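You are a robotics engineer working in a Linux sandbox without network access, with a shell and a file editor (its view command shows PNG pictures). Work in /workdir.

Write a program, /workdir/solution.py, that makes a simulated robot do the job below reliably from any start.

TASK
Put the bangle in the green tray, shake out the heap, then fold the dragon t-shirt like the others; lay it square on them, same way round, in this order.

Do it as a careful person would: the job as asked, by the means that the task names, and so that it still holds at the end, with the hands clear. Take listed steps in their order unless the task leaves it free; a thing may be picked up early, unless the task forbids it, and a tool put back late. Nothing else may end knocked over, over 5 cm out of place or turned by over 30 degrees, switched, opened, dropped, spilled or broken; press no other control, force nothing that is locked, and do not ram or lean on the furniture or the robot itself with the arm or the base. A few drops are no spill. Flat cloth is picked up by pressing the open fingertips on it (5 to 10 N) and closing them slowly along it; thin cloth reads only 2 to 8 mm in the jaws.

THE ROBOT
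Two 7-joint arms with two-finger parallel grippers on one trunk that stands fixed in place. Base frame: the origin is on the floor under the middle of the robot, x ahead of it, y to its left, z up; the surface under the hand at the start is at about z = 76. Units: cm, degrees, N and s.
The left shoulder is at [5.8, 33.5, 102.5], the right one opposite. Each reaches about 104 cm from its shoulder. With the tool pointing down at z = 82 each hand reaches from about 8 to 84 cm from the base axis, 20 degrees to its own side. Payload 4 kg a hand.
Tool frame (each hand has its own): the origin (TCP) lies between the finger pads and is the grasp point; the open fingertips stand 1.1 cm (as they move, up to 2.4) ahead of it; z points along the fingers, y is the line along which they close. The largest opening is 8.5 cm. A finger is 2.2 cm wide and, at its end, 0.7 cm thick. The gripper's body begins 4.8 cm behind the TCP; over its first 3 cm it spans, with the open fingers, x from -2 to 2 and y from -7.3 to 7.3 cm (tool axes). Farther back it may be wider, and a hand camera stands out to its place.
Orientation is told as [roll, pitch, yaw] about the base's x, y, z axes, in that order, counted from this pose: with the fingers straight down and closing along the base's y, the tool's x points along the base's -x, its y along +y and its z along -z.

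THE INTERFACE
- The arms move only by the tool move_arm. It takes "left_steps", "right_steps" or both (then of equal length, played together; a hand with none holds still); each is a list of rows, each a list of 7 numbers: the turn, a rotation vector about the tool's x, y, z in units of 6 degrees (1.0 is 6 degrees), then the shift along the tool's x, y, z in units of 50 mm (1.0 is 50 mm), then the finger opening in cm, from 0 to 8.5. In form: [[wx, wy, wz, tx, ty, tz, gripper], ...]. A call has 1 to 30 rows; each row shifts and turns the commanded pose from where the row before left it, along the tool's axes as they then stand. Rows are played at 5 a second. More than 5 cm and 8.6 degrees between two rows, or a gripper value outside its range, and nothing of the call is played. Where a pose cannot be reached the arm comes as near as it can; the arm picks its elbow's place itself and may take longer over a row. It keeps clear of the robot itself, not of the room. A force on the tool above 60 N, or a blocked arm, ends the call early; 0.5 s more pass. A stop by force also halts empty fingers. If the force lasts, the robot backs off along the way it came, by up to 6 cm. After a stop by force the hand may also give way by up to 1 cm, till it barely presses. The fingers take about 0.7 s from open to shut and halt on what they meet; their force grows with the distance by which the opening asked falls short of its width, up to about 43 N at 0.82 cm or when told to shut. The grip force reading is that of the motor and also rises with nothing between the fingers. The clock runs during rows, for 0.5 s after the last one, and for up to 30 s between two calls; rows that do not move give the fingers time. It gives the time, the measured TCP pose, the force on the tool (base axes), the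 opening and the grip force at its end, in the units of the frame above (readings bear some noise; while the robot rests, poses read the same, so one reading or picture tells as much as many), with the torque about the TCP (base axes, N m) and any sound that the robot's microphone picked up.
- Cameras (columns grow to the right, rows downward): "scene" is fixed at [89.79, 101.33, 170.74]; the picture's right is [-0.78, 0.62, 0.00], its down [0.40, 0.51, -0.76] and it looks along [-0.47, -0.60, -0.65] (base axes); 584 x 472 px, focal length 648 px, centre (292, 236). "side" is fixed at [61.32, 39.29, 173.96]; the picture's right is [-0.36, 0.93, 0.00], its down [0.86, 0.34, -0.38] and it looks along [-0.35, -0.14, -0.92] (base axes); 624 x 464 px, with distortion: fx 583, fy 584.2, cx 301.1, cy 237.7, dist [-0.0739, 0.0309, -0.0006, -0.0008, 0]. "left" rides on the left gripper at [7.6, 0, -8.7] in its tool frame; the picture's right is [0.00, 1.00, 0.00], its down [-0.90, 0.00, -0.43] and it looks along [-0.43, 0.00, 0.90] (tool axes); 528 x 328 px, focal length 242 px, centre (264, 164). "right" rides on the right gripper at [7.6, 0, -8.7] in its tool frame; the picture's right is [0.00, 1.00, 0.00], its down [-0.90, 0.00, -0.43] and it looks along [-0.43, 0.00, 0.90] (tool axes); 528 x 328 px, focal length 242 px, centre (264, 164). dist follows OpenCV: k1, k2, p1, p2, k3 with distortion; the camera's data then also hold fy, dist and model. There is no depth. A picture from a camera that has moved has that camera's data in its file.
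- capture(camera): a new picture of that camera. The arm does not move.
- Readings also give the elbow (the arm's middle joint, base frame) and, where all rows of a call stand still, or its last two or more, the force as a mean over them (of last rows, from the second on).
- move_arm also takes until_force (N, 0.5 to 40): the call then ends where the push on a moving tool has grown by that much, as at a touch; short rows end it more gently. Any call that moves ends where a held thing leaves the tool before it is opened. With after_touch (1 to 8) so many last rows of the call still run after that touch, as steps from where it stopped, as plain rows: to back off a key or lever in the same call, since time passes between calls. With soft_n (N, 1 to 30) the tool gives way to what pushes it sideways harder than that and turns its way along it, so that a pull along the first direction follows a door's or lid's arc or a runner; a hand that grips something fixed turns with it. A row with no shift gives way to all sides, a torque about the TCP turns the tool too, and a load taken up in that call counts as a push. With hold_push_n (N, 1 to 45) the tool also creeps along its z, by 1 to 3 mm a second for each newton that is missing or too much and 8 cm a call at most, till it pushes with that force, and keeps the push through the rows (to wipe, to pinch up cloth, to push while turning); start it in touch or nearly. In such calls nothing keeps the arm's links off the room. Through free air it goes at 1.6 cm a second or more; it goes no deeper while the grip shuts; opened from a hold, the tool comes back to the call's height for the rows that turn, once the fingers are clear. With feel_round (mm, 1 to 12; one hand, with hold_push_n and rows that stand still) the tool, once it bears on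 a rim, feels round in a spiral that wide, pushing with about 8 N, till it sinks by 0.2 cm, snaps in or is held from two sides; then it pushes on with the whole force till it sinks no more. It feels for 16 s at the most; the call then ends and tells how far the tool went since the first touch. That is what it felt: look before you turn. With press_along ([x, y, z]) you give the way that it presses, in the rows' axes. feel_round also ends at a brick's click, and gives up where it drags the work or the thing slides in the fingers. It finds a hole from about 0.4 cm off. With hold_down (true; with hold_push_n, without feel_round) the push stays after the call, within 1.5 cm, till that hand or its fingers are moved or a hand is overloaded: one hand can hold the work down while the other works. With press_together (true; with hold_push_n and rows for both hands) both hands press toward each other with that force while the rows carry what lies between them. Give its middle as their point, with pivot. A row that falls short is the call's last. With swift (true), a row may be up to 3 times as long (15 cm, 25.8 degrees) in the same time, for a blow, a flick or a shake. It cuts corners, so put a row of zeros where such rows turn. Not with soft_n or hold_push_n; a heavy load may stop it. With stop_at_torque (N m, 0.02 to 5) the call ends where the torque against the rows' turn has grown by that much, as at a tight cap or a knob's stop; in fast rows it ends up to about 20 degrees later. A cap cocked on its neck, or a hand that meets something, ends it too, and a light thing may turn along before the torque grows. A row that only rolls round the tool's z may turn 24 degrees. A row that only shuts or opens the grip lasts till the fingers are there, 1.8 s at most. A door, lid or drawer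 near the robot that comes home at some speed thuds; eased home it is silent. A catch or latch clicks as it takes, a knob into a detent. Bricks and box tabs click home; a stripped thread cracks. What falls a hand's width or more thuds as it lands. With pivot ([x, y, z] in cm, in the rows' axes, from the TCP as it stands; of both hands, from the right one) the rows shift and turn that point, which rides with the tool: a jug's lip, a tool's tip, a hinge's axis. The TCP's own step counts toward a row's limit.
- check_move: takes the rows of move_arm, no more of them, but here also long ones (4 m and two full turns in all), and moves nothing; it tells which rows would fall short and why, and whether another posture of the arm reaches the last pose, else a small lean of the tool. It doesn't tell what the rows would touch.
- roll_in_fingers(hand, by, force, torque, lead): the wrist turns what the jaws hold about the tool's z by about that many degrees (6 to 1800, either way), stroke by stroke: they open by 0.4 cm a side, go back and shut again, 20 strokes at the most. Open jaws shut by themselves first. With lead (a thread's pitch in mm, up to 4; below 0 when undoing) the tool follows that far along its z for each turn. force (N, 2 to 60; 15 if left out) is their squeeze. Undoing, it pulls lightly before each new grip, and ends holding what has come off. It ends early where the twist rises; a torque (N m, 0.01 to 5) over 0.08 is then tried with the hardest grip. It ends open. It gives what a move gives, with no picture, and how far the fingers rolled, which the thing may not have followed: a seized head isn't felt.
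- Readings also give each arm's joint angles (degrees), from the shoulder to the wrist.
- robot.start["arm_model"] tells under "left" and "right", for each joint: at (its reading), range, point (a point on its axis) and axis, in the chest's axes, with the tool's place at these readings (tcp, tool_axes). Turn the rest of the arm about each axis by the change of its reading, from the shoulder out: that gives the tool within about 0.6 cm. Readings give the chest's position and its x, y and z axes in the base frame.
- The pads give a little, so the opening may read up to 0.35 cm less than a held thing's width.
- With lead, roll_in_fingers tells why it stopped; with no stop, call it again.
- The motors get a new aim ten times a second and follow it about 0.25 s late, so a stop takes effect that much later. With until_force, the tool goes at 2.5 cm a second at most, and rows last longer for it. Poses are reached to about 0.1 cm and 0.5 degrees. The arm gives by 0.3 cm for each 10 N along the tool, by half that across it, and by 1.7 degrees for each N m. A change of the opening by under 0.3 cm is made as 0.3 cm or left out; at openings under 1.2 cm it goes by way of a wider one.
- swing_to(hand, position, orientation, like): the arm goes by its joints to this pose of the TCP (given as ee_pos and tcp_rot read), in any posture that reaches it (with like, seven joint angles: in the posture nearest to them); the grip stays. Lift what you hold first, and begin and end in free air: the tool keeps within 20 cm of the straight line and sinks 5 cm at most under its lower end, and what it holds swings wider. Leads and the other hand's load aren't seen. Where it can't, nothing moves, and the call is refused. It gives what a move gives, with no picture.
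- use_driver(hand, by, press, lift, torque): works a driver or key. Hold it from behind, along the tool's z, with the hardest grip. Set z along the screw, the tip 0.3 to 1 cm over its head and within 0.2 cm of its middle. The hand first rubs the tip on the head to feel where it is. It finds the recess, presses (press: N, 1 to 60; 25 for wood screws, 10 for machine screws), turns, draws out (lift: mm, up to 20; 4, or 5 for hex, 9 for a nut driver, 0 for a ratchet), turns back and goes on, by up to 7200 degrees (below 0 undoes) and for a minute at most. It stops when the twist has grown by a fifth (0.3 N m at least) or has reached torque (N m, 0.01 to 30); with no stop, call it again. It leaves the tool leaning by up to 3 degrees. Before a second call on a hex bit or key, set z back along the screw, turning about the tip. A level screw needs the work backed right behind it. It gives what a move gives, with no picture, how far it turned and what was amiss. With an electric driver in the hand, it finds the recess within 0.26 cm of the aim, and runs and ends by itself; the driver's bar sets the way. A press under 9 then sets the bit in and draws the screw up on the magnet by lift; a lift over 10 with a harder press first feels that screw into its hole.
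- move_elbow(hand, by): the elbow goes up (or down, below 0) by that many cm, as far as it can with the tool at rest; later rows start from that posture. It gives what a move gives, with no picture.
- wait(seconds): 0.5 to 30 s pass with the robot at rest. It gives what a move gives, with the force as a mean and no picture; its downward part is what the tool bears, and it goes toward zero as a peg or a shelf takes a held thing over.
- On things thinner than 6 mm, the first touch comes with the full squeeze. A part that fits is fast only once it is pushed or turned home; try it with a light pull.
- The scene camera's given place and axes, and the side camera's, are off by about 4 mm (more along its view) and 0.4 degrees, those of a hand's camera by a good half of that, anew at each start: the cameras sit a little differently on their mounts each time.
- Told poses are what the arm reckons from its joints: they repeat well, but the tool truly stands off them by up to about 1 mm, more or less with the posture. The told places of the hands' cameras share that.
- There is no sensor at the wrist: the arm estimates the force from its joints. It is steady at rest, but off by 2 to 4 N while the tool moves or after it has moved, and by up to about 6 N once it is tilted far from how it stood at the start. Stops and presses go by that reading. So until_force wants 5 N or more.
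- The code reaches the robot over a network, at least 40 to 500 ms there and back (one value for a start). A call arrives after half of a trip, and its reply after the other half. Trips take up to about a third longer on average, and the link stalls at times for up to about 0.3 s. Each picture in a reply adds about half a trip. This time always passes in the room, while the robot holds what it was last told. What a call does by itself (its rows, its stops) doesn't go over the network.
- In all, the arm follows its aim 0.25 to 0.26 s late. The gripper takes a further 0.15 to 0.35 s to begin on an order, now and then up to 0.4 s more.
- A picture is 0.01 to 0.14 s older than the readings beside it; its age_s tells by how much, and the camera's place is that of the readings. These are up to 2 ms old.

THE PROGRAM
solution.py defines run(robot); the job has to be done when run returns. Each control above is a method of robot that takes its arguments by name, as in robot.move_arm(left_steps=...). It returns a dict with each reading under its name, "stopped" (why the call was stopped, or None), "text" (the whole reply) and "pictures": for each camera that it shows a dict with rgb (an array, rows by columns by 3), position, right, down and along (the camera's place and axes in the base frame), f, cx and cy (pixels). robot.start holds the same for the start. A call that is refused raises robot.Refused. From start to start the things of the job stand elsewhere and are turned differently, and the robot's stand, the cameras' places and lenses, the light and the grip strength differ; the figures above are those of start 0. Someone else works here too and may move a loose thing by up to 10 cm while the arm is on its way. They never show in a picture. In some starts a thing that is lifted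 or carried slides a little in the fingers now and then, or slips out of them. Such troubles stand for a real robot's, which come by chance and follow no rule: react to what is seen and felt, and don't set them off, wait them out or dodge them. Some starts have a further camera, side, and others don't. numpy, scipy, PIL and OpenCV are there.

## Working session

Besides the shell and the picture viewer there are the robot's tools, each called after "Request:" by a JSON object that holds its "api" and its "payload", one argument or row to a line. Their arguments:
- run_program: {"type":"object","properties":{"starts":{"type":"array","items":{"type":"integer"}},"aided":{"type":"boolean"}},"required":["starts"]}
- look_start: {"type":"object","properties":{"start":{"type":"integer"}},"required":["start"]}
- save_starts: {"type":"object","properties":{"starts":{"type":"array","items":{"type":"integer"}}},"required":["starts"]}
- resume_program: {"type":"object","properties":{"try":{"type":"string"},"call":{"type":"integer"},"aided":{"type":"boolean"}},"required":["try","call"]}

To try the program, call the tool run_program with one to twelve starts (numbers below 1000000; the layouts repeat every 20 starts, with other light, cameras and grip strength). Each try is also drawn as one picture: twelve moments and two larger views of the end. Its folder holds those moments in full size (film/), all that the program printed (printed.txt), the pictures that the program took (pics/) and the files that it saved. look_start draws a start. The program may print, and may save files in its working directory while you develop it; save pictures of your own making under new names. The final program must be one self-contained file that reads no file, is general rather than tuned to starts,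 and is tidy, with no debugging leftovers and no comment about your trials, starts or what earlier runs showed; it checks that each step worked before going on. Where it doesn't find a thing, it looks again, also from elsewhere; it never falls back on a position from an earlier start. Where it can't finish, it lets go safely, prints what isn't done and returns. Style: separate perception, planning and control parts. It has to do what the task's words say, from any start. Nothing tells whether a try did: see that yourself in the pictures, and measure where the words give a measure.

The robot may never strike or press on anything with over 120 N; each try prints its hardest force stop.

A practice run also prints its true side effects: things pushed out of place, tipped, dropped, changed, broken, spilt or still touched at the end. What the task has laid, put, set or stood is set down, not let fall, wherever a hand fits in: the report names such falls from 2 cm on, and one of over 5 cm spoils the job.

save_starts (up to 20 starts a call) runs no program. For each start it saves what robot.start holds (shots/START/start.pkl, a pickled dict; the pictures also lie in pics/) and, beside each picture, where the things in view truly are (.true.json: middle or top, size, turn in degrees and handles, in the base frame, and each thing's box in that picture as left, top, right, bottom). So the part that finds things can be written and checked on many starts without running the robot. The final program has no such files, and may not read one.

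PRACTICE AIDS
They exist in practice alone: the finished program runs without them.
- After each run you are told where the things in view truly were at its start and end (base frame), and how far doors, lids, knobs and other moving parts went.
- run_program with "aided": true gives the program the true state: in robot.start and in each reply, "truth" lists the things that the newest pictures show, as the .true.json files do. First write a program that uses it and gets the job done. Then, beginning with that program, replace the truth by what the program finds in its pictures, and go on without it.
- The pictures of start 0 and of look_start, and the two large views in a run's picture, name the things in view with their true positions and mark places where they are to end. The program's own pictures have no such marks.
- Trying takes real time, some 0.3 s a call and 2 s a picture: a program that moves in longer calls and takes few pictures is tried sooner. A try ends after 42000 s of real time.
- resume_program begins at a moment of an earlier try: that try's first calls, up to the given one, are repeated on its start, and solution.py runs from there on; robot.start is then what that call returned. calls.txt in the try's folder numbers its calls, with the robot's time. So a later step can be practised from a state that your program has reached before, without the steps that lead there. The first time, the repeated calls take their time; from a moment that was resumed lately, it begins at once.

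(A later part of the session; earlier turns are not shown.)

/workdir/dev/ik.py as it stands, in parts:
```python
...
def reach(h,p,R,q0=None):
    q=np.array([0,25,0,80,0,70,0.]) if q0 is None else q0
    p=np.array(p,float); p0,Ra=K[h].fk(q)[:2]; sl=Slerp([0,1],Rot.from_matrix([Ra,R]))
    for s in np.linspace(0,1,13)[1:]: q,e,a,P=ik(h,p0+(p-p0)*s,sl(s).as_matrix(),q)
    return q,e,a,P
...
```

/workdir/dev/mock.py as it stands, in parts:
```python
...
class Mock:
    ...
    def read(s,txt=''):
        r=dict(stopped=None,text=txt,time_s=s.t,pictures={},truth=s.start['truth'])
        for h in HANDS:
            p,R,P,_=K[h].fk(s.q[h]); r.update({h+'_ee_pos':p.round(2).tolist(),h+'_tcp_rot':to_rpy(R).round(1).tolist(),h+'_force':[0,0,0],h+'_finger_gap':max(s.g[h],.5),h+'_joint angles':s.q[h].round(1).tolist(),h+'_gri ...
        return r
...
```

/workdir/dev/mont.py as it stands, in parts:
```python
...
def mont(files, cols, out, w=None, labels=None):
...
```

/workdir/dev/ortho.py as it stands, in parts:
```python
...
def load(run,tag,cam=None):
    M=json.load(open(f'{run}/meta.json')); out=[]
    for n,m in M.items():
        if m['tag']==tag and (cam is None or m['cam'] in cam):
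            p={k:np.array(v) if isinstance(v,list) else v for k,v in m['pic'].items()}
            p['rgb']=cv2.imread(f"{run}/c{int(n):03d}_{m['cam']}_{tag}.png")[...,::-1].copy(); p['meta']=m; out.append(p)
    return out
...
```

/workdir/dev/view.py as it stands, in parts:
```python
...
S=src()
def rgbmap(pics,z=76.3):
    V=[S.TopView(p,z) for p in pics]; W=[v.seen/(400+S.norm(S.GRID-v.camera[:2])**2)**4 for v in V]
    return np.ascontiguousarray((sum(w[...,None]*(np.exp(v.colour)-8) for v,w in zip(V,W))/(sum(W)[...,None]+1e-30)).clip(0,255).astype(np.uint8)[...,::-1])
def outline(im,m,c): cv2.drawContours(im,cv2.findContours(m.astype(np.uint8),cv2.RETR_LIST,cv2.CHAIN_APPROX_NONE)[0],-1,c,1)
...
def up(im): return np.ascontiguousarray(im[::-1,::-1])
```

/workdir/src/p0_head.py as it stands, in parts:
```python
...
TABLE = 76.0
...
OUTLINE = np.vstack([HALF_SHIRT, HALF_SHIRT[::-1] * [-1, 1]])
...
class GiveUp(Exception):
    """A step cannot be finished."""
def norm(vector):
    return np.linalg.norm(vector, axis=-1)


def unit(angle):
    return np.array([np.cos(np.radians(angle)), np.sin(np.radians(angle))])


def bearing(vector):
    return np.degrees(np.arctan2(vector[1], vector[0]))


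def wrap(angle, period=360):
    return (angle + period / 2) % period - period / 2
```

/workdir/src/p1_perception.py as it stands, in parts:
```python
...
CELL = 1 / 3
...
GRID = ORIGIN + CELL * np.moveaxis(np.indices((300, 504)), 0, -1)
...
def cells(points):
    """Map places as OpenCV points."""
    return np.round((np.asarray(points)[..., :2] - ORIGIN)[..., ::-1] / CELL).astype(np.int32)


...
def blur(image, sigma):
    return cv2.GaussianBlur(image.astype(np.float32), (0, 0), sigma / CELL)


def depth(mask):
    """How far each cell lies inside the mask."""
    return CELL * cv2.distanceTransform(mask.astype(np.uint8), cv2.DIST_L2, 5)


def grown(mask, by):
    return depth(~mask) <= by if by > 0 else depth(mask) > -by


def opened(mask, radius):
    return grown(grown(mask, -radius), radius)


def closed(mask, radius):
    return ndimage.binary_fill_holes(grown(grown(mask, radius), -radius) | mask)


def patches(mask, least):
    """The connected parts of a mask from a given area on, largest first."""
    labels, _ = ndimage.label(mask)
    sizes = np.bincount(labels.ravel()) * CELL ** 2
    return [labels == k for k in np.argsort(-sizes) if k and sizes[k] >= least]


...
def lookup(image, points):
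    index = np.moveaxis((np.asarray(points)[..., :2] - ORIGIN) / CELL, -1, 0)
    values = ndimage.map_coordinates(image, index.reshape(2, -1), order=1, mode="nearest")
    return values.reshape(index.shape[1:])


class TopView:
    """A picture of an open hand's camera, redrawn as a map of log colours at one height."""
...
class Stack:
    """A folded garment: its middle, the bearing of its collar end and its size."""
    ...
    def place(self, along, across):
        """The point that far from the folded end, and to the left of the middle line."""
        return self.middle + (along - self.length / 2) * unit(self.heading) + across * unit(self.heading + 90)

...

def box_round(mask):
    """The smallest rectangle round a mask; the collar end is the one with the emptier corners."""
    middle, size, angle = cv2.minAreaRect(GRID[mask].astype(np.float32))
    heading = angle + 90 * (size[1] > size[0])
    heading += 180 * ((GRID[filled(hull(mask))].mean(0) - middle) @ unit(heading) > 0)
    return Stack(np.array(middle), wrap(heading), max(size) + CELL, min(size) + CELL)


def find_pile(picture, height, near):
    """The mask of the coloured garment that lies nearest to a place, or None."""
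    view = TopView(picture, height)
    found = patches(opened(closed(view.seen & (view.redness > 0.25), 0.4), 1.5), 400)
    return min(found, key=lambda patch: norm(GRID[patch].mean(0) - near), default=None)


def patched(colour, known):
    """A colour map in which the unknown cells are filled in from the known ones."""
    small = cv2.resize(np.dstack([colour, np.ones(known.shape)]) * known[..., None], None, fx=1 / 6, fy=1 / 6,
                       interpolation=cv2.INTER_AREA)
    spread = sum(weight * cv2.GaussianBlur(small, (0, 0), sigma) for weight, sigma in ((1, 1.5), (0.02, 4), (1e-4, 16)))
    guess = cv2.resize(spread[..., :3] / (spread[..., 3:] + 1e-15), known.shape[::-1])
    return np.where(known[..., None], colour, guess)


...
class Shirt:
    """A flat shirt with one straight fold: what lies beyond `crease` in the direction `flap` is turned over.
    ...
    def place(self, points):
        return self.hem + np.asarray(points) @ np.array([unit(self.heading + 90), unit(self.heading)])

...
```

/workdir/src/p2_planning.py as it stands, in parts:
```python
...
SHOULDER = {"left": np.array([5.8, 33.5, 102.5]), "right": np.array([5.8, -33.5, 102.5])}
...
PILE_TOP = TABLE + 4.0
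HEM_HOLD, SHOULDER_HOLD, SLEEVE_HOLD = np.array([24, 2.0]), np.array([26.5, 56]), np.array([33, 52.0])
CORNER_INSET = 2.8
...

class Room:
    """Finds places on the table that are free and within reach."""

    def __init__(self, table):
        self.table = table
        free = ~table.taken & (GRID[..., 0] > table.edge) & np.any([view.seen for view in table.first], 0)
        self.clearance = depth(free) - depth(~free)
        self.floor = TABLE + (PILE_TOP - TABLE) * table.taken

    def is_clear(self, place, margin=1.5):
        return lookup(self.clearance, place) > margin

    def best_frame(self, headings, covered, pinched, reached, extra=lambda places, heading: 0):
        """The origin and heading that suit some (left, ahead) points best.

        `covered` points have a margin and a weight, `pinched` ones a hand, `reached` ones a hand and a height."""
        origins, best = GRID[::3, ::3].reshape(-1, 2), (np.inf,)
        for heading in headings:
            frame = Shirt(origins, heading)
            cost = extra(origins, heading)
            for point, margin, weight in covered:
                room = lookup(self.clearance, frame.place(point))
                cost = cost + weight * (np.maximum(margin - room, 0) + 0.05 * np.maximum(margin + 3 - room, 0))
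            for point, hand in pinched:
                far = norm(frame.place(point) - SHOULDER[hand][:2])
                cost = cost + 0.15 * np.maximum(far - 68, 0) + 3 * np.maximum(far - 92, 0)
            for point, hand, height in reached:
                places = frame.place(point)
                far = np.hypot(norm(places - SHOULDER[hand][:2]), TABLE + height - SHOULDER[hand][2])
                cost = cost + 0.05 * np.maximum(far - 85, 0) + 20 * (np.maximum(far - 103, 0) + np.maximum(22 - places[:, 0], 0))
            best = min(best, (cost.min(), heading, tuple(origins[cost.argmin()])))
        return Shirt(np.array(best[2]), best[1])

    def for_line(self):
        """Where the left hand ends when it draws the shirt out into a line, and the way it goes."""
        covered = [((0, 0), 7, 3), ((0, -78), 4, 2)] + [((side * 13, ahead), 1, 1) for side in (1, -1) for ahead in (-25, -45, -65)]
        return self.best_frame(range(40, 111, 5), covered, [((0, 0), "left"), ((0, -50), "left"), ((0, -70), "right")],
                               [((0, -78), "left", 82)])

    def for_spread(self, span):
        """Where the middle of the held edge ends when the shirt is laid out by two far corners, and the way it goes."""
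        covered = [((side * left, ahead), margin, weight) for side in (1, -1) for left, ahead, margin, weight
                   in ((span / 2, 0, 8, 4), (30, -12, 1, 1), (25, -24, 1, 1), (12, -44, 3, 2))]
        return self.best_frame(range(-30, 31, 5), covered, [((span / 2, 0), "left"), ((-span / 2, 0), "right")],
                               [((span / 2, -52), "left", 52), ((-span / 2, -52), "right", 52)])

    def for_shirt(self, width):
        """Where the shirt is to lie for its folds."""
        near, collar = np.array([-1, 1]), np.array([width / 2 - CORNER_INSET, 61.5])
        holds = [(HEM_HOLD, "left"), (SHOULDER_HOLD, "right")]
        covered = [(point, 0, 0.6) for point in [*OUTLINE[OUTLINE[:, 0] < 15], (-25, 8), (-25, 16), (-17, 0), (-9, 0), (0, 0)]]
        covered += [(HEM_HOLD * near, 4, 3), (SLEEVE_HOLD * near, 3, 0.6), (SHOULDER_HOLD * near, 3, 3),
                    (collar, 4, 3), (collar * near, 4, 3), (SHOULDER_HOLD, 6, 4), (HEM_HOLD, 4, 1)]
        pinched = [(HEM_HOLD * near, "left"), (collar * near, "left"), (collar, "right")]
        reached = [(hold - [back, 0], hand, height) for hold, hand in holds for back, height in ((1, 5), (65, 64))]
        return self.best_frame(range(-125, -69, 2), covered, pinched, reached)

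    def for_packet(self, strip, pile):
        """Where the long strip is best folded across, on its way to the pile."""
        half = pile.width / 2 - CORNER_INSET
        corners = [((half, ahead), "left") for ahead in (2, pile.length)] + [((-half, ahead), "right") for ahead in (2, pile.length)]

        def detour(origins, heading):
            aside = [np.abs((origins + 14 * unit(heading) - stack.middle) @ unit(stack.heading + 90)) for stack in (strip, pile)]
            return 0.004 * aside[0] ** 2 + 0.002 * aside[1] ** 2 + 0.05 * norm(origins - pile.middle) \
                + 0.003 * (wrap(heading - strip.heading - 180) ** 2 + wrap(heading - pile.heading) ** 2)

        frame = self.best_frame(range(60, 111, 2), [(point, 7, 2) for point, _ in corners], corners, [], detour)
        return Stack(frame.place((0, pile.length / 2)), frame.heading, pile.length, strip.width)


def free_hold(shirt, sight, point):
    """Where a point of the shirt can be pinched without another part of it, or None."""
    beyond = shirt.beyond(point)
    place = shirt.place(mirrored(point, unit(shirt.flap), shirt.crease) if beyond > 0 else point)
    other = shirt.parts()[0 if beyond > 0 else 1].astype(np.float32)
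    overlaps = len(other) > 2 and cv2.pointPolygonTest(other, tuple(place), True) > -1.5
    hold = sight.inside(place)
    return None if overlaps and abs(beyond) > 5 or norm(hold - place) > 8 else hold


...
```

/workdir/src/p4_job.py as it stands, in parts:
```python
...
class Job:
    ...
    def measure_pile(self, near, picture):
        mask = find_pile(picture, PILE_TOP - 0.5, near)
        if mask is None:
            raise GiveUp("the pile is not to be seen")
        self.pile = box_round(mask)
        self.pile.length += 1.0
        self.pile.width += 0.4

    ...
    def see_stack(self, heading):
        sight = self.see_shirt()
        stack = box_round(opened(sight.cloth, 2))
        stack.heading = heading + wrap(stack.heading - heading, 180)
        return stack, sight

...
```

```bash
cd /workdir && cat dev/mock.py dev/ik.py dev/base0.py dev/view.py dev/t_plan.py dev/t_survey.py dev/t_fit4.py dev/mont.py
```

```text
"""kinematic dry run: no cloth, catches code errors and unreachable rows"""
import sys,os,copy; sys.path.insert(0,'/workdir/dev')
from ik import *
class Mock:
    class Refused(Exception): pass
    def __init__(s,n):
        s.start=pickle.load(open(f'/workdir/shots/{n}/start.pkl','rb'))
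        s.start['truth']=json.load(open(f'/workdir/shots/{n}/pics/000_scene.true.json'))['things']
        s.q={h:np.array(s.start[h+'_joint angles']) for h in HANDS}; s.g={h:8.5 for h in HANDS}; s.t=0
    def read(s,txt=''):
        r=dict(stopped=None,text=txt,time_s=s.t,pictures={},truth=s.start['truth'])
        for h in HANDS:
            p,R,P,_=K[h].fk(s.q[h]); r.update({h+'_ee_pos':p.round(2).tolist(),h+'_tcp_rot':to_rpy(R).round(1).tolist(),h+'_force':[0,0,0],h+'_finger_gap':max(s.g[h],.5),h+'_joint angles':s.q[h].round(1).tolist(),h+'_grip_force':0,h+'_elbow':P[3].tolist()})
        return r
    def move_arm(s,left_steps=None,right_steps=None,swift=False,**kw):
        txt=''
        for h,rows in(('left',left_steps),('right',right_steps)):
            if not rows: continue
            assert len(rows)<=30; n=len(rows)
            p,R=K[h].fk(s.q[h])[:2]; R=Rot.from_matrix(R).as_matrix()
            for r in rows:
                r=np.array(r); m=3 if swift else 1
                assert np.linalg.norm(r[:3])*6<=8.6*m and np.linalg.norm(r[3:6])<=m and 0<=r[6]<=8.5,r
                p=p+R@r[3:6]*5; R=R@Rot.from_rotvec(r[:3]*6,degrees=True).as_matrix(); s.g[h]=r[6]
                s.q[h],e,a,_=ik(h,p,R,s.q[h])
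                if e>.5 or a>2: txt=f'{h} SHORT {e:.1f} {a:.1f} at {p.round()}'
        s.t+=n*.2+.7
        if txt: print(txt)
        return s.read(txt)
    def wait(s,seconds): s.t+=seconds; return s.read()
    def capture(s,camera): s.t+=.3; return dict(pictures={camera:s.start['pictures'][camera]},truth=s.start['truth'],stopped=None,text='')
if __name__=='__main__':
    os.makedirs('/workdir/tmp/mock',exist_ok=True); os.chdir('/workdir/tmp/mock'); sys.path.insert(0,'/workdir'); import solution
    for n in sys.argv[1:]:
        if os.path.exists('log.txt'): os.remove('log.txt')
        m=Mock(int(n)); solution.run(m); print(n,'t',m.t)
import sys; sys.path.insert(0,'/workdir/dev')
from base0 import *
d=pickle.load(open('/workdir/shots/0/start.pkl','rb'))
K={h:Kin(d['arm_model'][h],np.array(d['chest position'])) for h in HANDS}
def ik(h,p,R,q,it=40):
    k=K[h]; q=np.array(q,float); mid=(k.lo+k.hi)/2; half=(k.hi-k.lo)/2
    for i in range(it):
        t,Rt,P,Ax=k.fk(q)
        e=np.r_[p-t,20*Rot.from_matrix(R@Rt.T).as_rotvec()]
        if i>3 and np.linalg.norm(e)<0.03: break
        J=np.vstack([np.cross(Ax,t-P).T,20*Ax.T])
        u=(q-mid)/half; g=-0.05*u**7; g[2]-=0.02*u[2]
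        w=np.ones(7)
        for _ in range(3):
            Jw=J*w; Pi=Jw.T@np.linalg.inv(Jw@Jw.T+0.5*np.eye(6))
            dq=w*(Pi@e+(np.eye(7)-Pi@Jw)@g); dq=np.degrees(dq); dq*=min(1,10/np.abs(dq).max())
            bad=((q+dq>k.hi)&(q>=k.hi-1e-6))|((q+dq<k.lo)&(q<=k.lo+1e-6))
            if not bad.any(): break
            w[bad]=0
        q=np.clip(q+dq,k.lo,k.hi)
    t,Rt,P,Ax=k.fk(q)
    return q,np.linalg.norm(p-t),np.degrees(Rot.from_matrix(R@Rt.T).magnitude()),P
def reach(h,p,R,q0=None):
    q=np.array([0,25,0,80,0,70,0.]) if q0 is None else q0
    p=np.array(p,float); p0,Ra=K[h].fk(q)[:2]; sl=Slerp([0,1],Rot.from_matrix([Ra,R]))
    for s in np.linspace(0,1,13)[1:]: q,e,a,P=ik(h,p0+(p-p0)*s,sl(s).as_matrix(),q)
    return q,e,a,P
if __name__=='__main__':
    np.set_printoptions(precision=0,suppress=True)
    def show(h,p,*a):
        q,e,an,P=reach(h,p,tool(*a)); print(h,p,np.round(a),q,'%.1f %.1f'%(e,an),'elbow',P[3])
    for z,t in((100,0),(120,28),(140,56),(160,84),(168,90),(175,105),(180,115),(185,130)):
        for h in HANDS: show(h,[52,8,z],azim(h,[52,8]),t)
    for z in (86,95,110,125):
        for dy in (0,20,35):
            show('left',[52-dy*.35,8+dy,z],-70,80); show('right',[52-dy*.35,8-dy,z],70,80)
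import time, json, pickle
import numpy as np, cv2
from scipy.spatial.transform import Rotation as Rot, Slerp

R0 = np.diag([-1., 1., -1.])
HANDS = ('left', 'right')
def rpy(r=0, p=0, y=0):
    return Rot.from_euler('xyz', [r, p, y], degrees=True).as_matrix() @ R0
def to_rpy(R):
    return Rot.from_matrix(R @ R0).as_euler('xyz', degrees=True)

class Arms:
    def __init__(s, robot):
        s.robot = robot; s.r = robot.start
        s.g = {h: (8.5 if s.r[h+'_finger_gap'] > 8.3 else (0 if s.r[h+'_finger_gap']<1.5 else s.r[h+'_finger_gap'])) for h in HANDS}
        s.t0 = time.time(); s.n=0; s.meta={}; s.T={t['name']: t for t in robot.start.get('truth', [])}
    def pos(s, h): return np.array(s.r[h+'_ee_pos'], float)
    def rot(s, h): return rpy(*s.r[h+'_tcp_rot'])
    def log(s, tag=''):
        r = s.r
        L(f"[{time.time()-s.t0:5.0f}] t={r['time_s']:.1f} {tag}", *[f"{h[0]}: {np.round(r[h+'_ee_pos'],1).tolist()} F{r[h+'_force']} g{r[h+'_finger_gap']} q{np.round(r[h+'_joint angles']).astype(int).tolist()}" for h in HANDS], r['stopped'] or '', *[l for l in r['text'].split('\n') if not l.startswith(('left_','right_','time_s','chest')) and 'allow a turn' not in l])
    def play(s, paths, **kw):
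        n = len(next(iter(paths.values())))
        for a in range(0, n, 30):
            args = {}
            for h, path in paths.items():
                p, R = s.pos(h), s.rot(h); rows = []
                for (q, Q, g) in path[a:a+30]:
                    w = Rot.from_matrix(R.T @ Q).as_rotvec(degrees=True) / 6
                    t = R.T @ (q - p) / 5
                    m = 2.98 if kw.get('swift') else .99
                    w *= min(1, 1.43 * m / (np.linalg.norm(w) + 1e-9)); t *= min(1, m / (np.linalg.norm(t) + 1e-9))
                    rows.append([*map(float, w), *map(float, t), float(g)]); s.g[h] = g
                    p = p + R @ t * 5; R = R @ Rot.from_rotvec(w * 6, degrees=True).as_matrix()
                args[h+'_steps'] = rows
            s.r = s.robot.move_arm(**args, **kw)
            if s.r['stopped']: break
        s.log()
        return s.r
    def go(s, v=4.5, w=8, n=1, kw={}, **tg):
        T = {}
        for h, t in tg.items():
            p, R, g = (list(t) + [None, None])[:3]
            p = s.pos(h) if p is None else np.array(p, float); R = s.rot(h) if R is None else R; g = s.g[h] if g is None else g
            T[h] = p, R, g
            n = max(n, int(np.ceil(np.linalg.norm(p - s.pos(h)) / v)), int(np.ceil(np.degrees(Rot.from_matrix(s.rot(h).T @ R).magnitude()) / w)))
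        paths = {}
        for h, (p, R, g) in T.items():
            sl = Slerp([0, 1], Rot.from_matrix([s.rot(h), R])); p0 = s.pos(h); g0 = s.g[h]
            paths[h] = [(p0 + (p - p0) * k / n, sl(k / n).as_matrix(), g0 + (g - g0) * k / n) for k in range(1, n + 1)]
        return s.play(paths, **kw)
    def cap(s, cam, tag=''):
        r = s.robot.capture(camera=cam); s.n += 1
        s.T.update({t['name']: t for t in r.get('truth', [])})
        d = [t for t in r.get('truth', []) if 'dragon' in t['name']]
        L(f"   cap {s.n} {cam} {tag}", *[(t['own_corners'], t['neck'], t['lies_open']) for t in d])
        p = dict(r['pictures'][cam]); cv2.imwrite(f'c{s.n:03d}_{cam}_{tag}.png', p.pop('rgb')[..., ::-1])
        s.meta[s.n] = dict(cam=cam, tag=tag, pic=p, truth=r.get('truth'), r={k: v for k, v in s.r.items() if k not in ('pictures', 'arm_model')})
        json.dump(s.meta, open('meta.json', 'w'), default=lambda a: a.tolist())
        return r

def L(*a):
    with open('log.txt', 'a') as f: print(*a, file=f)

class Kin:
    def __init__(s, model, chest):
        s.p = np.array(model['point']) + chest; s.a = np.array(model['axis']); s.a /= np.linalg.norm(s.a, axis=1)[:, None]
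        s.q0 = np.array(model['at']); s.tcp = np.array(model['tcp']) + chest; s.R = np.array(model['tool_axes']).T
        s.lo, s.hi = np.array(model['range']).T
        s.K = [np.array([[0, -a[2], a[1]], [a[2], 0, -a[0]], [-a[1], a[0], 0]]) for a in s.a]; s.K2 = [k @ k for k in s.K]
    def fk(s, q):
        R = np.eye(3); t = np.zeros(3); P = []; Ax = []
        for p, a, K, K2, d in zip(s.p, s.a, s.K, s.K2, np.radians(np.array(q) - s.q0)):
            P.append(R @ p + t); Ax.append(R @ a)
            r = np.eye(3) + np.sin(d) * K + (1 - np.cos(d)) * K2
            t = t + R @ (p - r @ p); R = R @ r
        return R @ s.tcp + t, R @ s.R, np.array(P), np.array(Ax)

def jgo(A, K, **tg):
    n = 1
    while True:
        paths = {}; ok = True
        for h, q in tg.items():
            q0 = np.array(A.r[h+'_joint angles']); p0, R0_ = A.pos(h), A.rot(h); paths[h] = []
            for k in range(1, n+1):
                p, R = K[h].fk(q0 + (np.array(q) - q0) * k / n)[:2]
                R = Rot.from_matrix(R).as_matrix()
                ok &= np.linalg.norm(p - p0) < 4.8 and np.degrees(Rot.from_matrix(R0_.T @ R).magnitude()) < 8.3
                p0, R0_ = p, R; paths[h].append((p, R, A.g[h]))
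        if ok: return A.play(paths)
        n += 2

def tool(heading=0, tilt=0, spin=0):
    return Rot.from_euler('ZY', [heading, -tilt], degrees=True).as_matrix() @ np.diag([1., -1., -1.]) @ Rot.from_euler('z', spin, degrees=True).as_matrix()
SH = {'left': np.array([6, 33, 102.5]), 'right': np.array([6, -33, 102.5])}
SG = {'left': 1, 'right': -1}
OT = {'left': 'right', 'right': 'left'}
def azim(h, p): return np.degrees(np.arctan2(p[1] - SH[h][1], p[0] - SH[h][0]))
import sys,json,cv2,numpy as np,time
sys.path.insert(0,'/workdir/dev'); from mont import mont; from ortho import load
def src(*parts):
    import types,glob
    m=types.ModuleType('S'); sys.modules['S']=m
    exec(compile(''.join(open(f).read() for f in sorted(glob.glob('/workdir/src/p*.py'))),'S','exec'),m.__dict__); return m
S=src()
def rgbmap(pics,z=76.3):
    V=[S.TopView(p,z) for p in pics]; W=[v.seen/(400+S.norm(S.GRID-v.camera[:2])**2)**4 for v in V]
    return np.ascontiguousarray((sum(w[...,None]*(np.exp(v.colour)-8) for v,w in zip(V,W))/(sum(W)[...,None]+1e-30)).clip(0,255).astype(np.uint8)[...,::-1])
def outline(im,m,c): cv2.drawContours(im,cv2.findContours(m.astype(np.uint8),cv2.RETR_LIST,cv2.CHAIN_APPROX_NONE)[0],-1,c,1)
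def poly(im,P,c): cv2.polylines(im,[S.cells(P)],True,c,1)
def dot(im,p,c,r=2): cv2.circle(im,tuple(map(int,S.cells(p))),r,c,-1)
def up(im): return np.ascontiguousarray(im[::-1,::-1])
from view import *
ims=[]
for s in range(20):
    r=f'/workdir/runs/00{5+s//10}_start{s}'; P=load(r,'ref'); T=S.Table(P)
    tr={t['name']:t for p in P for t in p['meta']['truth']}
    T.taken&=S.norm(S.GRID-tr['bangle']['centre'][:2])>7; t=tr['bangle tray']
    T.taken=S.opened(T.taken,1)|S.filled(S.Stack(np.array(t['top'][:2]),t['yaw'],15,15).corners()); T.first[0].seen|=S.GRID[...,0]<100
    pile=S.box_round(S.find_pile(load(r,'pile')[0],79.6,S.GRID[T.heap].mean(0))); R=S.Room(T); im=rgbmap(P)
    f=R.for_line(); poly(im,f.place([(0,0),(0,-78)]),(0,0,0))
    f=R.for_spread(66); poly(im,f.place([(33,0),(12,-44),(-12,-44),(-33,0)]),(0,140,0))
    f=R.for_shirt(28.4); poly(im,f.place(S.OUTLINE),(255,0,0)); st=S.Stack(f.place((0,32.5)),f.heading,65,28.4); poly(im,st.corners(),(255,0,0))
    p=R.for_packet(st,pile); poly(im,p.corners(),(0,0,255)); print(s,f.heading,p.heading,round(pile.heading),end=' | ')
    ims.append(up(im))
mont(ims,4,'/workdir/tmp/m.png',420,list(range(20)))
from view import *
import pickle
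ims=[];W={}
for s in range(20):
    r=f'/workdir/runs/00{5+s//10}_start{s}'; P=load(r,'ref'); t0=time.time(); T=S.Table(P); dt=time.time()-t0
    tr={t['name']:t for p in P for t in p['meta']['truth']}
    b=S.find_bangle(P[0]); t=S.find_tray(P[0]); pp=load(r,'pile')[0]; pm=S.find_pile(pp,79.6,S.GRID[T.heap].mean(0)); pile=S.box_round(pm)
    m,ink,seen=T.shirt(load(r,'again'))
    print(s,'%.1fs edge %.1f'%(dt,T.edge),'bangle',None if b is None else (b-tr['bangle']['centre'][:2]).round(1),'tray',None if t is None else (t.mean(0)-tr['bangle tray']['top'][:2]).round(1),'heap',(S.GRID[T.heap].mean(0)-tr['dragon t-shirt']['centre'][:2]).round(1),'pile',pile.middle.round(1),'%.1f %.1f %.1f'%(pile.heading,pile.length,pile.width))
    im=rgbmap(P); outline(im,T.taken,(255,0,0)); outline(im,T.heap,(0,0,255)); outline(im,m,(0,160,0)); poly(im,pile.corners(),(255,255,0)); ims.append(up(im))
    W[s]=dict(edge=T.edge,taken=T.taken,pile=pile.__dict__,tray=tr['bangle tray']['top'])
pickle.dump(W,open('/workdir/tmp/ws.pkl','wb'))
mont(ims,4,'/workdir/tmp/m.png',420,list(range(20)))
from view import *
ims=[];lab=[]
for s in (0,1,2,3,5,6,7,10,11,16,19):
    r=f'/workdir/runs/004_start{s}'
    c=[t for t in json.load(open(f'/workdir/shots/{s}/pics/000_scene.true.json'))['things'] if 'dragon' in t['name']][0]['centre']; S.Table.find_heap=staticmethod(lambda *a:S.norm(S.GRID-c[:2])<19)
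    try: T=S.Table(load(r,'survey',['left']))
    except S.GiveUp as e: print(s,e); continue
    P=load(r,'diag',['left']) or load(r,'hem',['left']); g=T.shirt(P); t0=time.time(); sh=S.ShirtFit(g).best()
    print(s,'%.1fs'%(time.time()-t0))
    im=rgbmap(P); outline(im,g.cloth,(0,160,0)); outline(im,g.ink,(255,0,255))
    for p,c in zip(sh.parts(),((255,0,0),(0,0,255))):
        if len(p): poly(im,p,c)
    for t in P[0]['meta']['truth']:
        for c in t.get('own_corners',[]): dot(im,c,(0,0,0),3)
    ims.append(up(im)[:,60:420]); lab.append('%d %.3f %s'%(s,sh.misfit,sh.face_up))
mont(ims,4,'/workdir/tmp/m.png',None,lab)
import cv2, numpy as np, sys
def mont(files, cols, out, w=None, labels=None):
    ims=[cv2.imread(f) if isinstance(f,str) else f for f in files]
    if w: ims=[cv2.resize(i,(w,int(i.shape[0]*w/i.shape[1])),interpolation=cv2.INTER_AREA) for i in ims]
    H=max(i.shape[0] for i in ims); W=max(i.shape[1] for i in ims)
    rows=(len(ims)+cols-1)//cols
    M=np.zeros((rows*H,cols*W,3),np.uint8)
    for k,i in enumerate(ims):
        r,c=divmod(k,cols); i=i.copy()
        if i.ndim==2: i=cv2.cvtColor(i,cv2.COLOR_GRAY2BGR)
        if labels: cv2.putText(i,str(labels[k]),(4,18),0,0.55,(0,0,0),3); cv2.putText(i,str(labels[k]),(4,18),0,0.55,(0,255,255),1)
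        M[r*H:r*H+i.shape[0],c*W:c*W+i.shape[1]]=i
    cv2.imwrite(out,M)
if __name__=='__main__':
    out=sys.argv[1]; cols=int(sys.argv[2]); w=int(sys.argv[3]); fs=sys.argv[4:]
    mont(fs,cols,out,w or None,['/'.join(f.split('/')[-3:]) for f in fs])
```

View /workdir/start0/pics/000_scene.png

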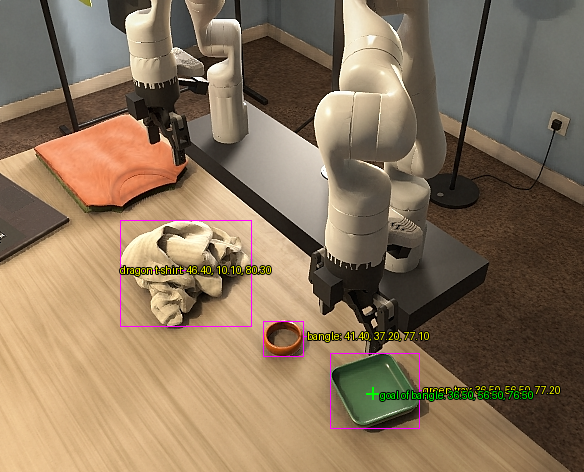

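View /workdir/tmp/m.png

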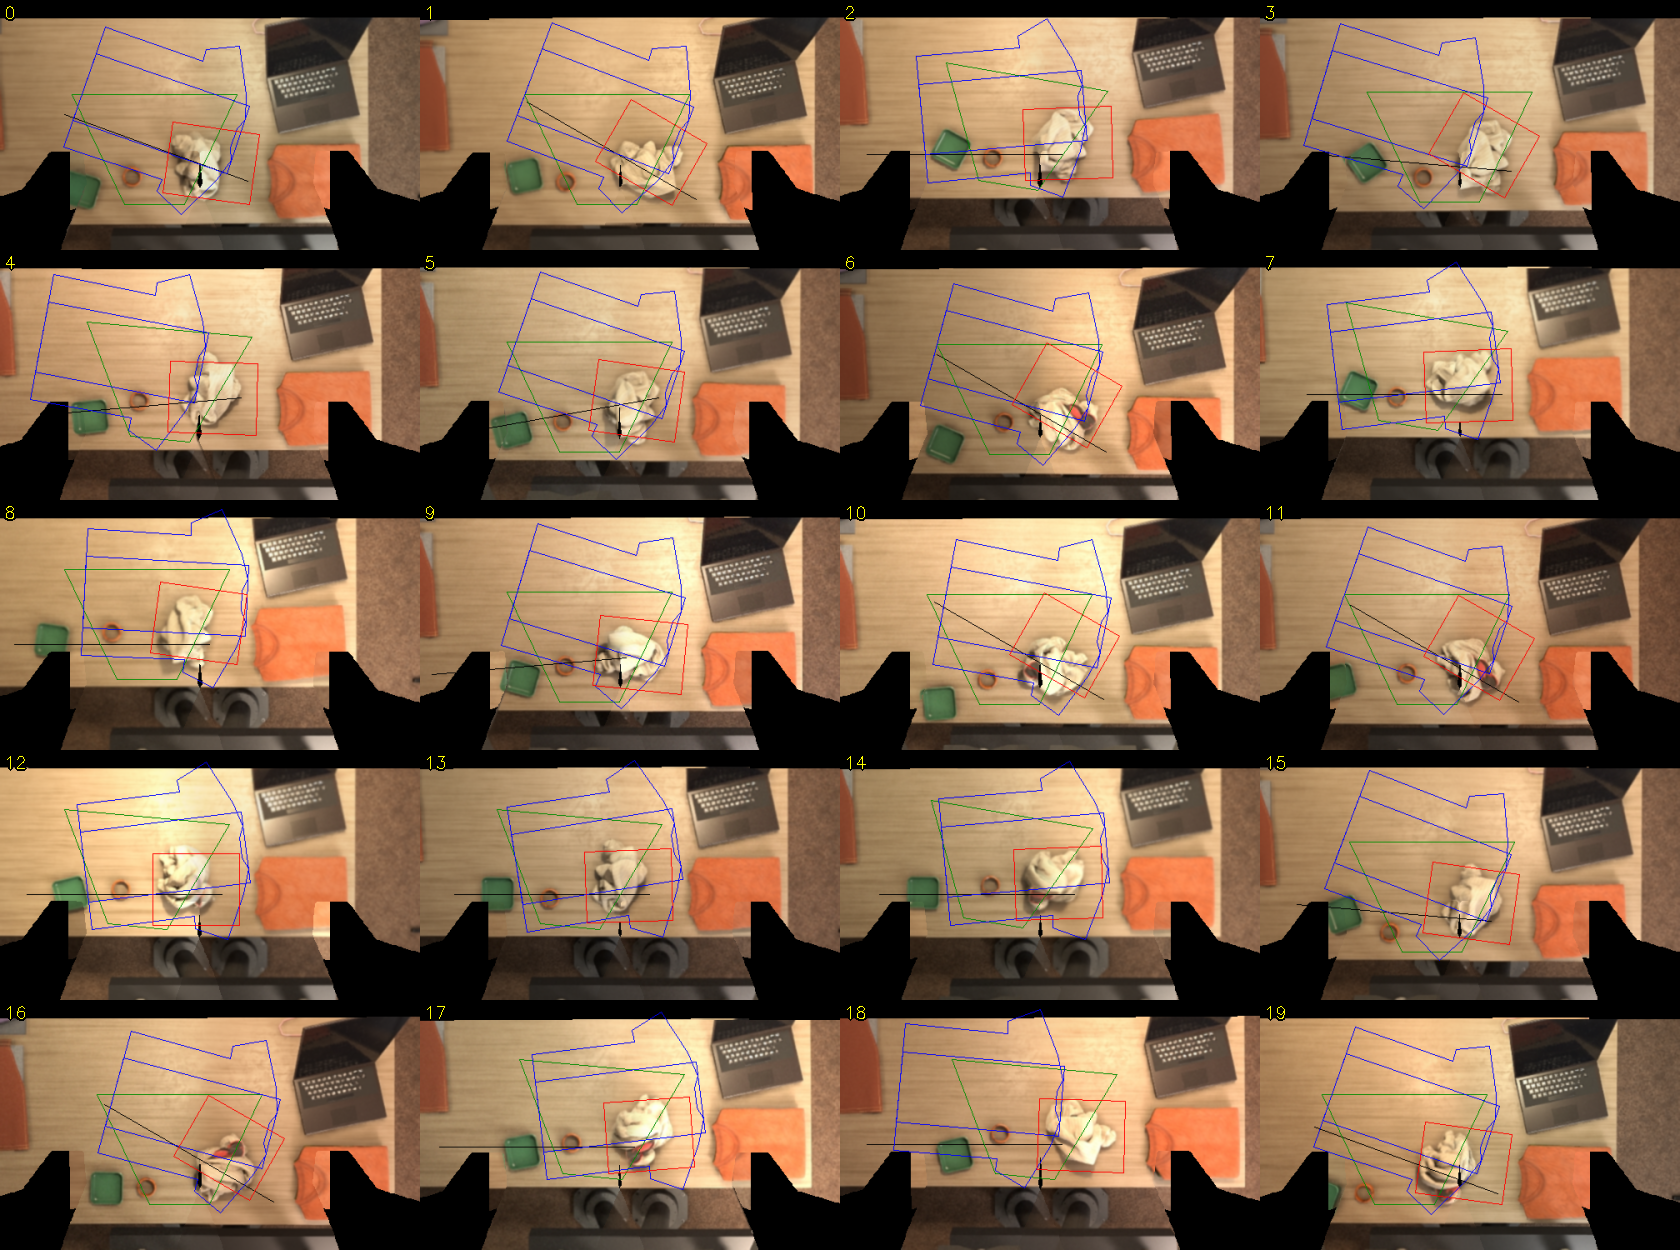

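```bash
cd /workdir && python3 - <<'EOF'
import re
p='src/p2_planning.py'; s=open(p).read()
a=s.index('class Room:'); b=s.index('def free_hold(')
new='''class Room:
    """Finds places on the table that are free and within reach."""

    def __init__(self, table):
        top = (GRID[..., 0] > table.edge) & closed(np.any([view.seen for view in table.first], 0), 3)
        self.clearance = depth(top & ~table.taken) - depth(~top | table.taken)
        self.hindrance = np.maximum(blur(grown(table.taken, 2), 2), 0.3 * ~top)[::3, ::3].astype(np.float32)
        self.floor = TABLE + (PILE_TOP - TABLE) * table.taken

    def is_clear(self, place, margin=1.5):
        return lookup(self.clearance, place) > margin

    def overlap(self, polygon):
        """For each origin, the area of a polygon round it that would lie on things or off the table."""
        kernel = cv2.fillPoly(np.zeros((181, 181), np.float32), [np.round(polygon[:, ::-1] + 90).astype(np.int32)], 1)
        return cv2.filter2D(self.hindrance, -1, kernel, borderType=cv2.BORDER_REPLICATE).ravel()

    def best_frame(self, headings, body, spots, pinched, reached, extra=lambda places, heading: 0):
        """The origin and heading that suit a polygon and some points best, all given as (left, ahead).

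        `spots` have a margin to keep and a weight, `pinched` points a hand, `reached` ones a hand and a height."""
        origins, best = GRID[::3, ::3].reshape(-1, 2), (np.inf,)
        for heading in headings:
            frame = Shirt(origins, heading)
            cost = extra(origins, heading) + 0.06 * self.overlap(Shirt(np.zeros(2), heading).place(body))
            for point, margin, weight in spots:
                room = lookup(self.clearance, frame.place(point))
                cost = cost + weight * (np.maximum(margin - room, 0) + 0.05 * np.maximum(margin + 3 - room, 0))
            for point, hand in pinched:
                far = norm(frame.place(point) - SHOULDER[hand][:2])
                cost = cost + 0.15 * np.maximum(far - 68, 0) + 3 * np.maximum(far - 92, 0)
            for point, hand, height in reached:
                places = frame.place(point)
                far = np.hypot(norm(places - SHOULDER[hand][:2]), TABLE + height - SHOULDER[hand][2])
                cost = cost + 0.05 * np.maximum(far - 85, 0) + 20 * (np.maximum(far - 103, 0) + np.maximum(22 - places[:, 0], 0))
            best = min(best, (cost.min(), heading, tuple(origins[cost.argmin()])))
        return Shirt(np.array(best[2]), best[1])

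    def for_line(self):
        """Where the left hand ends when it draws the shirt out into a line, and the way it goes."""
        body = [(7, 4), (18, -30), (18, -66), (6, -82), (-6, -82), (-18, -66), (-18, -30), (-7, 4)]
        return self.best_frame(range(40, 111, 5), body, [((0, 0), 8, 3), ((0, -78), 6, 2)],
                               [((0, 0), "left"), ((0, -50), "left"), ((0, -70), "right")], [((0, -78), "left", 82)])

    def for_spread(self, span):
        """Where the middle of the held edge ends when the shirt is laid out by two far corners, and the way it goes."""
        body = [(span / 2, 2), (32, -20), (15, -46), (-15, -46), (-32, -20), (-span / 2, 2)]
        spots = [((side * left, ahead), margin, weight) for side in (1, -1)
                 for left, ahead, margin, weight in ((span / 2, 0, 8, 4), (12, -44, 3, 2))]
        return self.best_frame(range(-30, 31, 5), body, spots, [((span / 2, 0), "left"), ((-span / 2, 0), "right")],
                               [((span / 2, -52), "left", 52), ((-span / 2, -52), "right", 52)])

    def for_shirt(self, width):
        """Where the shirt is to lie for its folds."""
        near, collar = np.array([-1, 1]), np.array([width / 2 - CORNER_INSET, 61.5])
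        holds = [(HEM_HOLD, "left"), (SHOULDER_HOLD, "right")]
        spots = [(HEM_HOLD * near, 4, 3), (SLEEVE_HOLD * near, 3, 0.6), (SHOULDER_HOLD * near, 3, 3),
                 (collar, 4, 3), (collar * near, 4, 3), (SHOULDER_HOLD, 6, 4), (HEM_HOLD, 4, 1)]
        pinched = [(HEM_HOLD * near, "left"), (collar * near, "left"), (collar, "right")]
        reached = [(hold - [back, 0], hand, height) for hold, hand in holds for back, height in ((1, 5), (65, 64))]
        return self.best_frame(range(-125, -69, 2), OUTLINE, spots, pinched, reached)

    def for_packet(self, strip, pile):
        """Where the long strip is best folded across, on its way to the pile."""
        half = pile.width / 2 - CORNER_INSET
        corners = [((half, 2), "left"), ((half, pile.length), "left"), ((-half, pile.length), "right"), ((-half, 2), "right")]

        def detour(origins, heading):
            aside = [np.abs((origins + 14 * unit(heading) - stack.middle) @ unit(stack.heading + 90)) for stack in (strip, pile)]
            return 0.004 * aside[0] ** 2 + 0.002 * aside[1] ** 2 + 0.05 * norm(origins - pile.middle) \\
                + 0.003 * (wrap(heading - strip.heading - 180) ** 2 + wrap(heading - pile.heading) ** 2)

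        frame = self.best_frame(range(60, 111, 2), [point for point, _ in corners], [(point, 7, 2) for point, _ in corners],
                                corners, [], detour)
        return Stack(frame.place((0, pile.length / 2)), frame.heading, pile.length, strip.width)


'''
s=s[:a]+new+s[b:]
open(p,'w').write(s)
EOF
cat > dev/t_pile.py <<'EOF'
from view import *
ims=[];lab=[]
for s in range(20):
    r=f'/workdir/runs/00{5+s//10}_start{s}'; P=load(r,'pile'); m=S.find_pile(P[0],79.6,np.array([45,0])); b=S.box_round(m)
    im=rgbmap(P,79.6); outline(im,m,(255,0,0)); c=S.cells(b.middle); im=im[max(c[1]-60,0):c[1]+60,max(c[0]-70,0):c[0]+70]
    ims.append(cv2.resize(up(im),None,fx=2,fy=2)); lab.append('%d %.0f %.1f %.1f'%(s,b.heading,b.length,b.width))
mont(ims,5,'/workdir/tmp/m.png',None,lab)
EOF
cd dev && python3 t_pile.py
```

```text
(no output)
```

View /workdir/tmp/m.png

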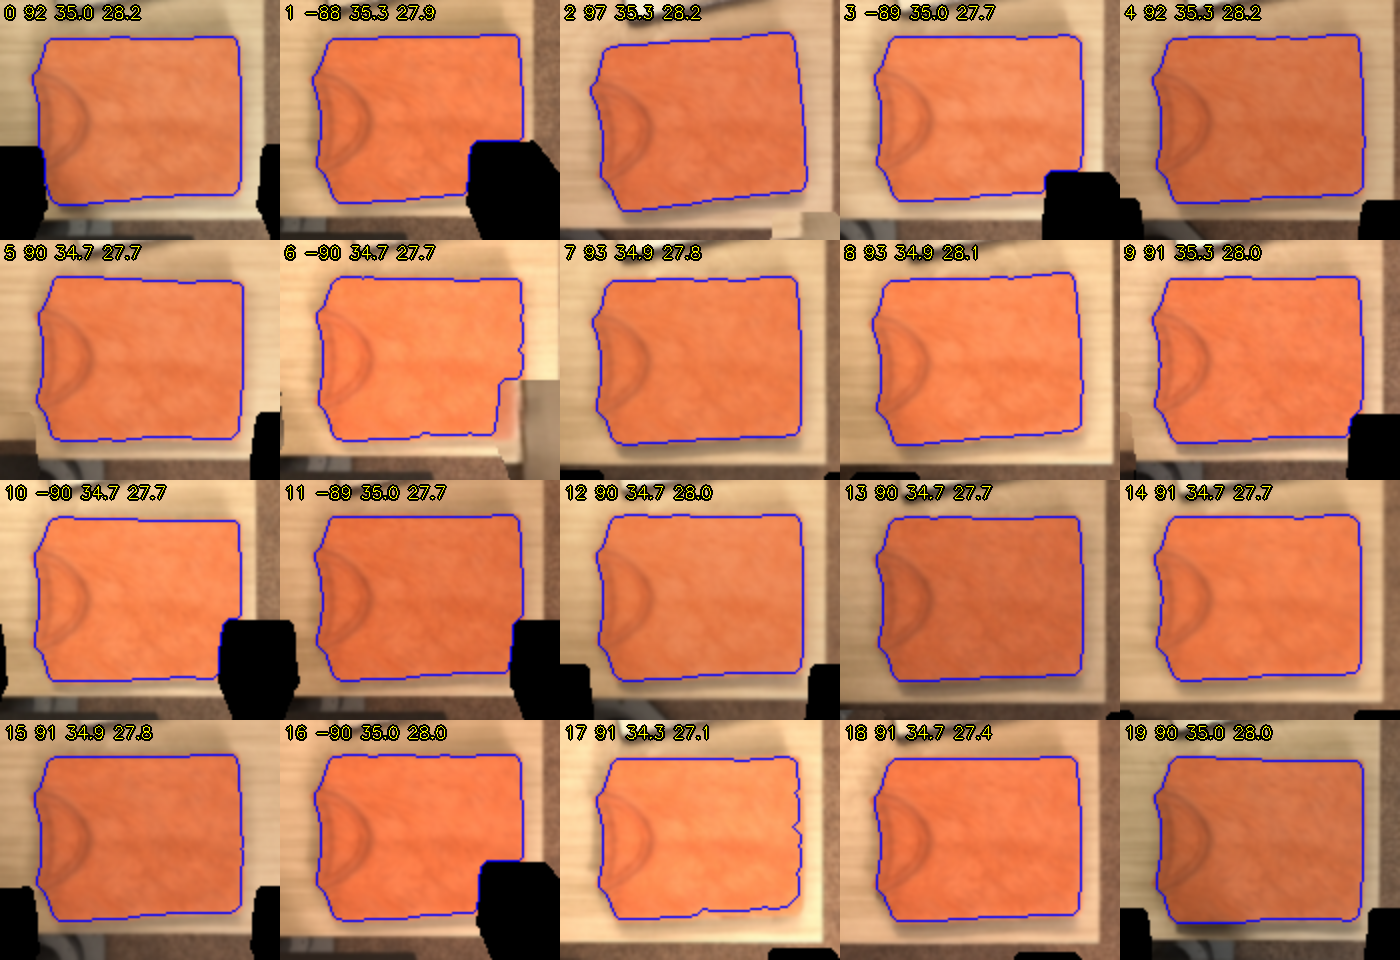

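```bash
cd /workdir && python3 - <<'EOF'
p='src/p1_perception.py'; s=open(p).read()
a=s.index('def box_round('); b=s.index('def patched(')
new='''def box_round(mask, heading):
    """The rectangle round a mask, along its straight edges and nearest to a heading."""
    slope = np.gradient(blur(mask, 1))
    normals = slope[0] + 1j * slope[1]
    heading += wrap(np.angle((normals ** 4).sum(), deg=True) / 4 - heading, 90)
    axes = np.array([unit(heading), unit(heading + 90)])
    low, high = np.percentile(GRID[mask] @ axes.T, (0.1, 99.9), axis=0)
    return Stack((low + high) / 2 @ axes, heading, *(high - low + CELL))


def find_pile(picture, height, near):
    """The pile of coloured garments that lies nearest to a place, or None; its collar is told by the seams."""
    view = TopView(picture, height)
    least = 0.2
    for _ in range(2):
        found = patches(opened(closed(view.seen & (view.redness > least), 0.4), 1.5), 400)
        if not found:
            return None
        mask = min(found, key=lambda patch: norm(GRID[patch].mean(0) - near))
        least = 0.6 * np.median(view.redness[mask])
    seams = (blur(view.light, 1) - view.light)[grown(mask, -2.5)]
    collar = np.median(GRID[grown(mask, -2.5)][seams > np.percentile(seams, 98)], 0)
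    return box_round(mask, bearing(collar - GRID[mask].mean(0)))


'''
s=s[:a]+new+s[b:]
open(p,'w').write(s)
p='src/p4_job.py'; s=open(p).read()
s=s.replace('''        mask = find_pile(picture, PILE_TOP - 0.5, near)
        if mask is None:
            raise GiveUp("the pile is not to be seen")
        self.pile = box_round(mask)
''','''        self.pile = find_pile(picture, PILE_TOP - 0.5, near)
        if self.pile is None:
            raise GiveUp("the pile is not to be seen")
''')
s=s.replace('''        stack = box_round(opened(sight.cloth, 2))
        stack.heading = heading + wrap(stack.heading - heading, 180)
        return stack, sight''','''        return box_round(opened(sight.cloth, 2), heading), sight''')
open(p,'w').write(s)
EOF
cat > dev/t_pile.py <<'EOF'
from view import *
for s in range(20):
    r=f'/workdir/runs/00{5+s//10}_start{s}'; P=load(r,'pile'); b=S.find_pile(P[0],79.6,np.array([45,0]))
    t=[t for t in P[0]['meta']['truth'] if 'pile' in t['name'] or 'fold' in t['name']]
    print(s,b.middle.round(1),'%.1f %.1f %.1f'%(b.heading,b.length,b.width), t if s==0 else [(x.get('top') or x.get('centre'),x.get('yaw'),x.get('size')) for x in t])
EOF
sed -i 's/pile=S.box_round(S.find_pile(load(r,.pile.)\[0\],79.6,S.GRID\[T.heap\].mean(0)))/pile=S.find_pile(load(r,"pile")[0],79.6,S.GRID[T.heap].mean(0))/' dev/t_plan.py
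cd dev && python3 t_pile.py && python3 t_plan.py
```

```text
0 [ 40.3 -35.7] 92.0 34.6 28.2 []
1 [ 39.8 -47.4] 92.0 35.0 27.8 []
2 [ 51.  -43.8] 95.8 34.9 27.9 []
3 [ 45.3 -45.5] 91.7 35.0 27.8 []
4 [ 49.1 -39.1] 92.0 35.1 28.0 []
5 [ 44.5 -37.2] 89.1 34.6 27.7 []
6 [ 39.3 -42.8] 90.1 34.7 27.7 []
7 [ 54.5 -35.6] 92.0 34.7 27.6 []
8 [ 54.8 -29.6] 93.5 34.7 27.8 []
9 [ 44.9 -41. ] 90.7 35.1 27.9 []
10 [ 39.5 -41.9] 89.5 34.6 27.7 []
11 [ 39.5 -40.1] 90.6 34.8 27.7 []
12 [ 54.7 -30.3] 91.2 34.6 28.0 []
13 [ 54.5 -35.6] 91.1 34.5 27.7 []
14 [ 54.7 -40.6] 91.2 34.6 27.5 []
15 [ 44.  -37.3] 91.8 34.6 27.7 []
16 [ 39.7 -45.8] 91.2 34.9 28.0 []
17 [ 54.3 -45.1] 91.3 34.3 27.6 []
18 [ 54.4 -50.3] 91.4 34.6 27.4 []
19 [ 39.8 -31.8] 89.7 34.7 28.0 []
0 -109 82 92 | 1 -109 84 92 | 2 -79 96 96 | 3 -113 82 92 | 4 -107 84 92 | 5 -109 82 89 | 6 -105 84 90 | 7 -81 92 92 | 8 -93 82 93 | 9 -109 82 91 | 10 -101 86 89 | 11 -109 82 91 | 12 -85 88 91 | 13 -85 90 91 | 14 -85 92 91 | 15 -113 82 92 | 16 -107 84 91 | 17 -83 92 91 | 18 -81 92 91 | 19 -109 80 90 | 
```

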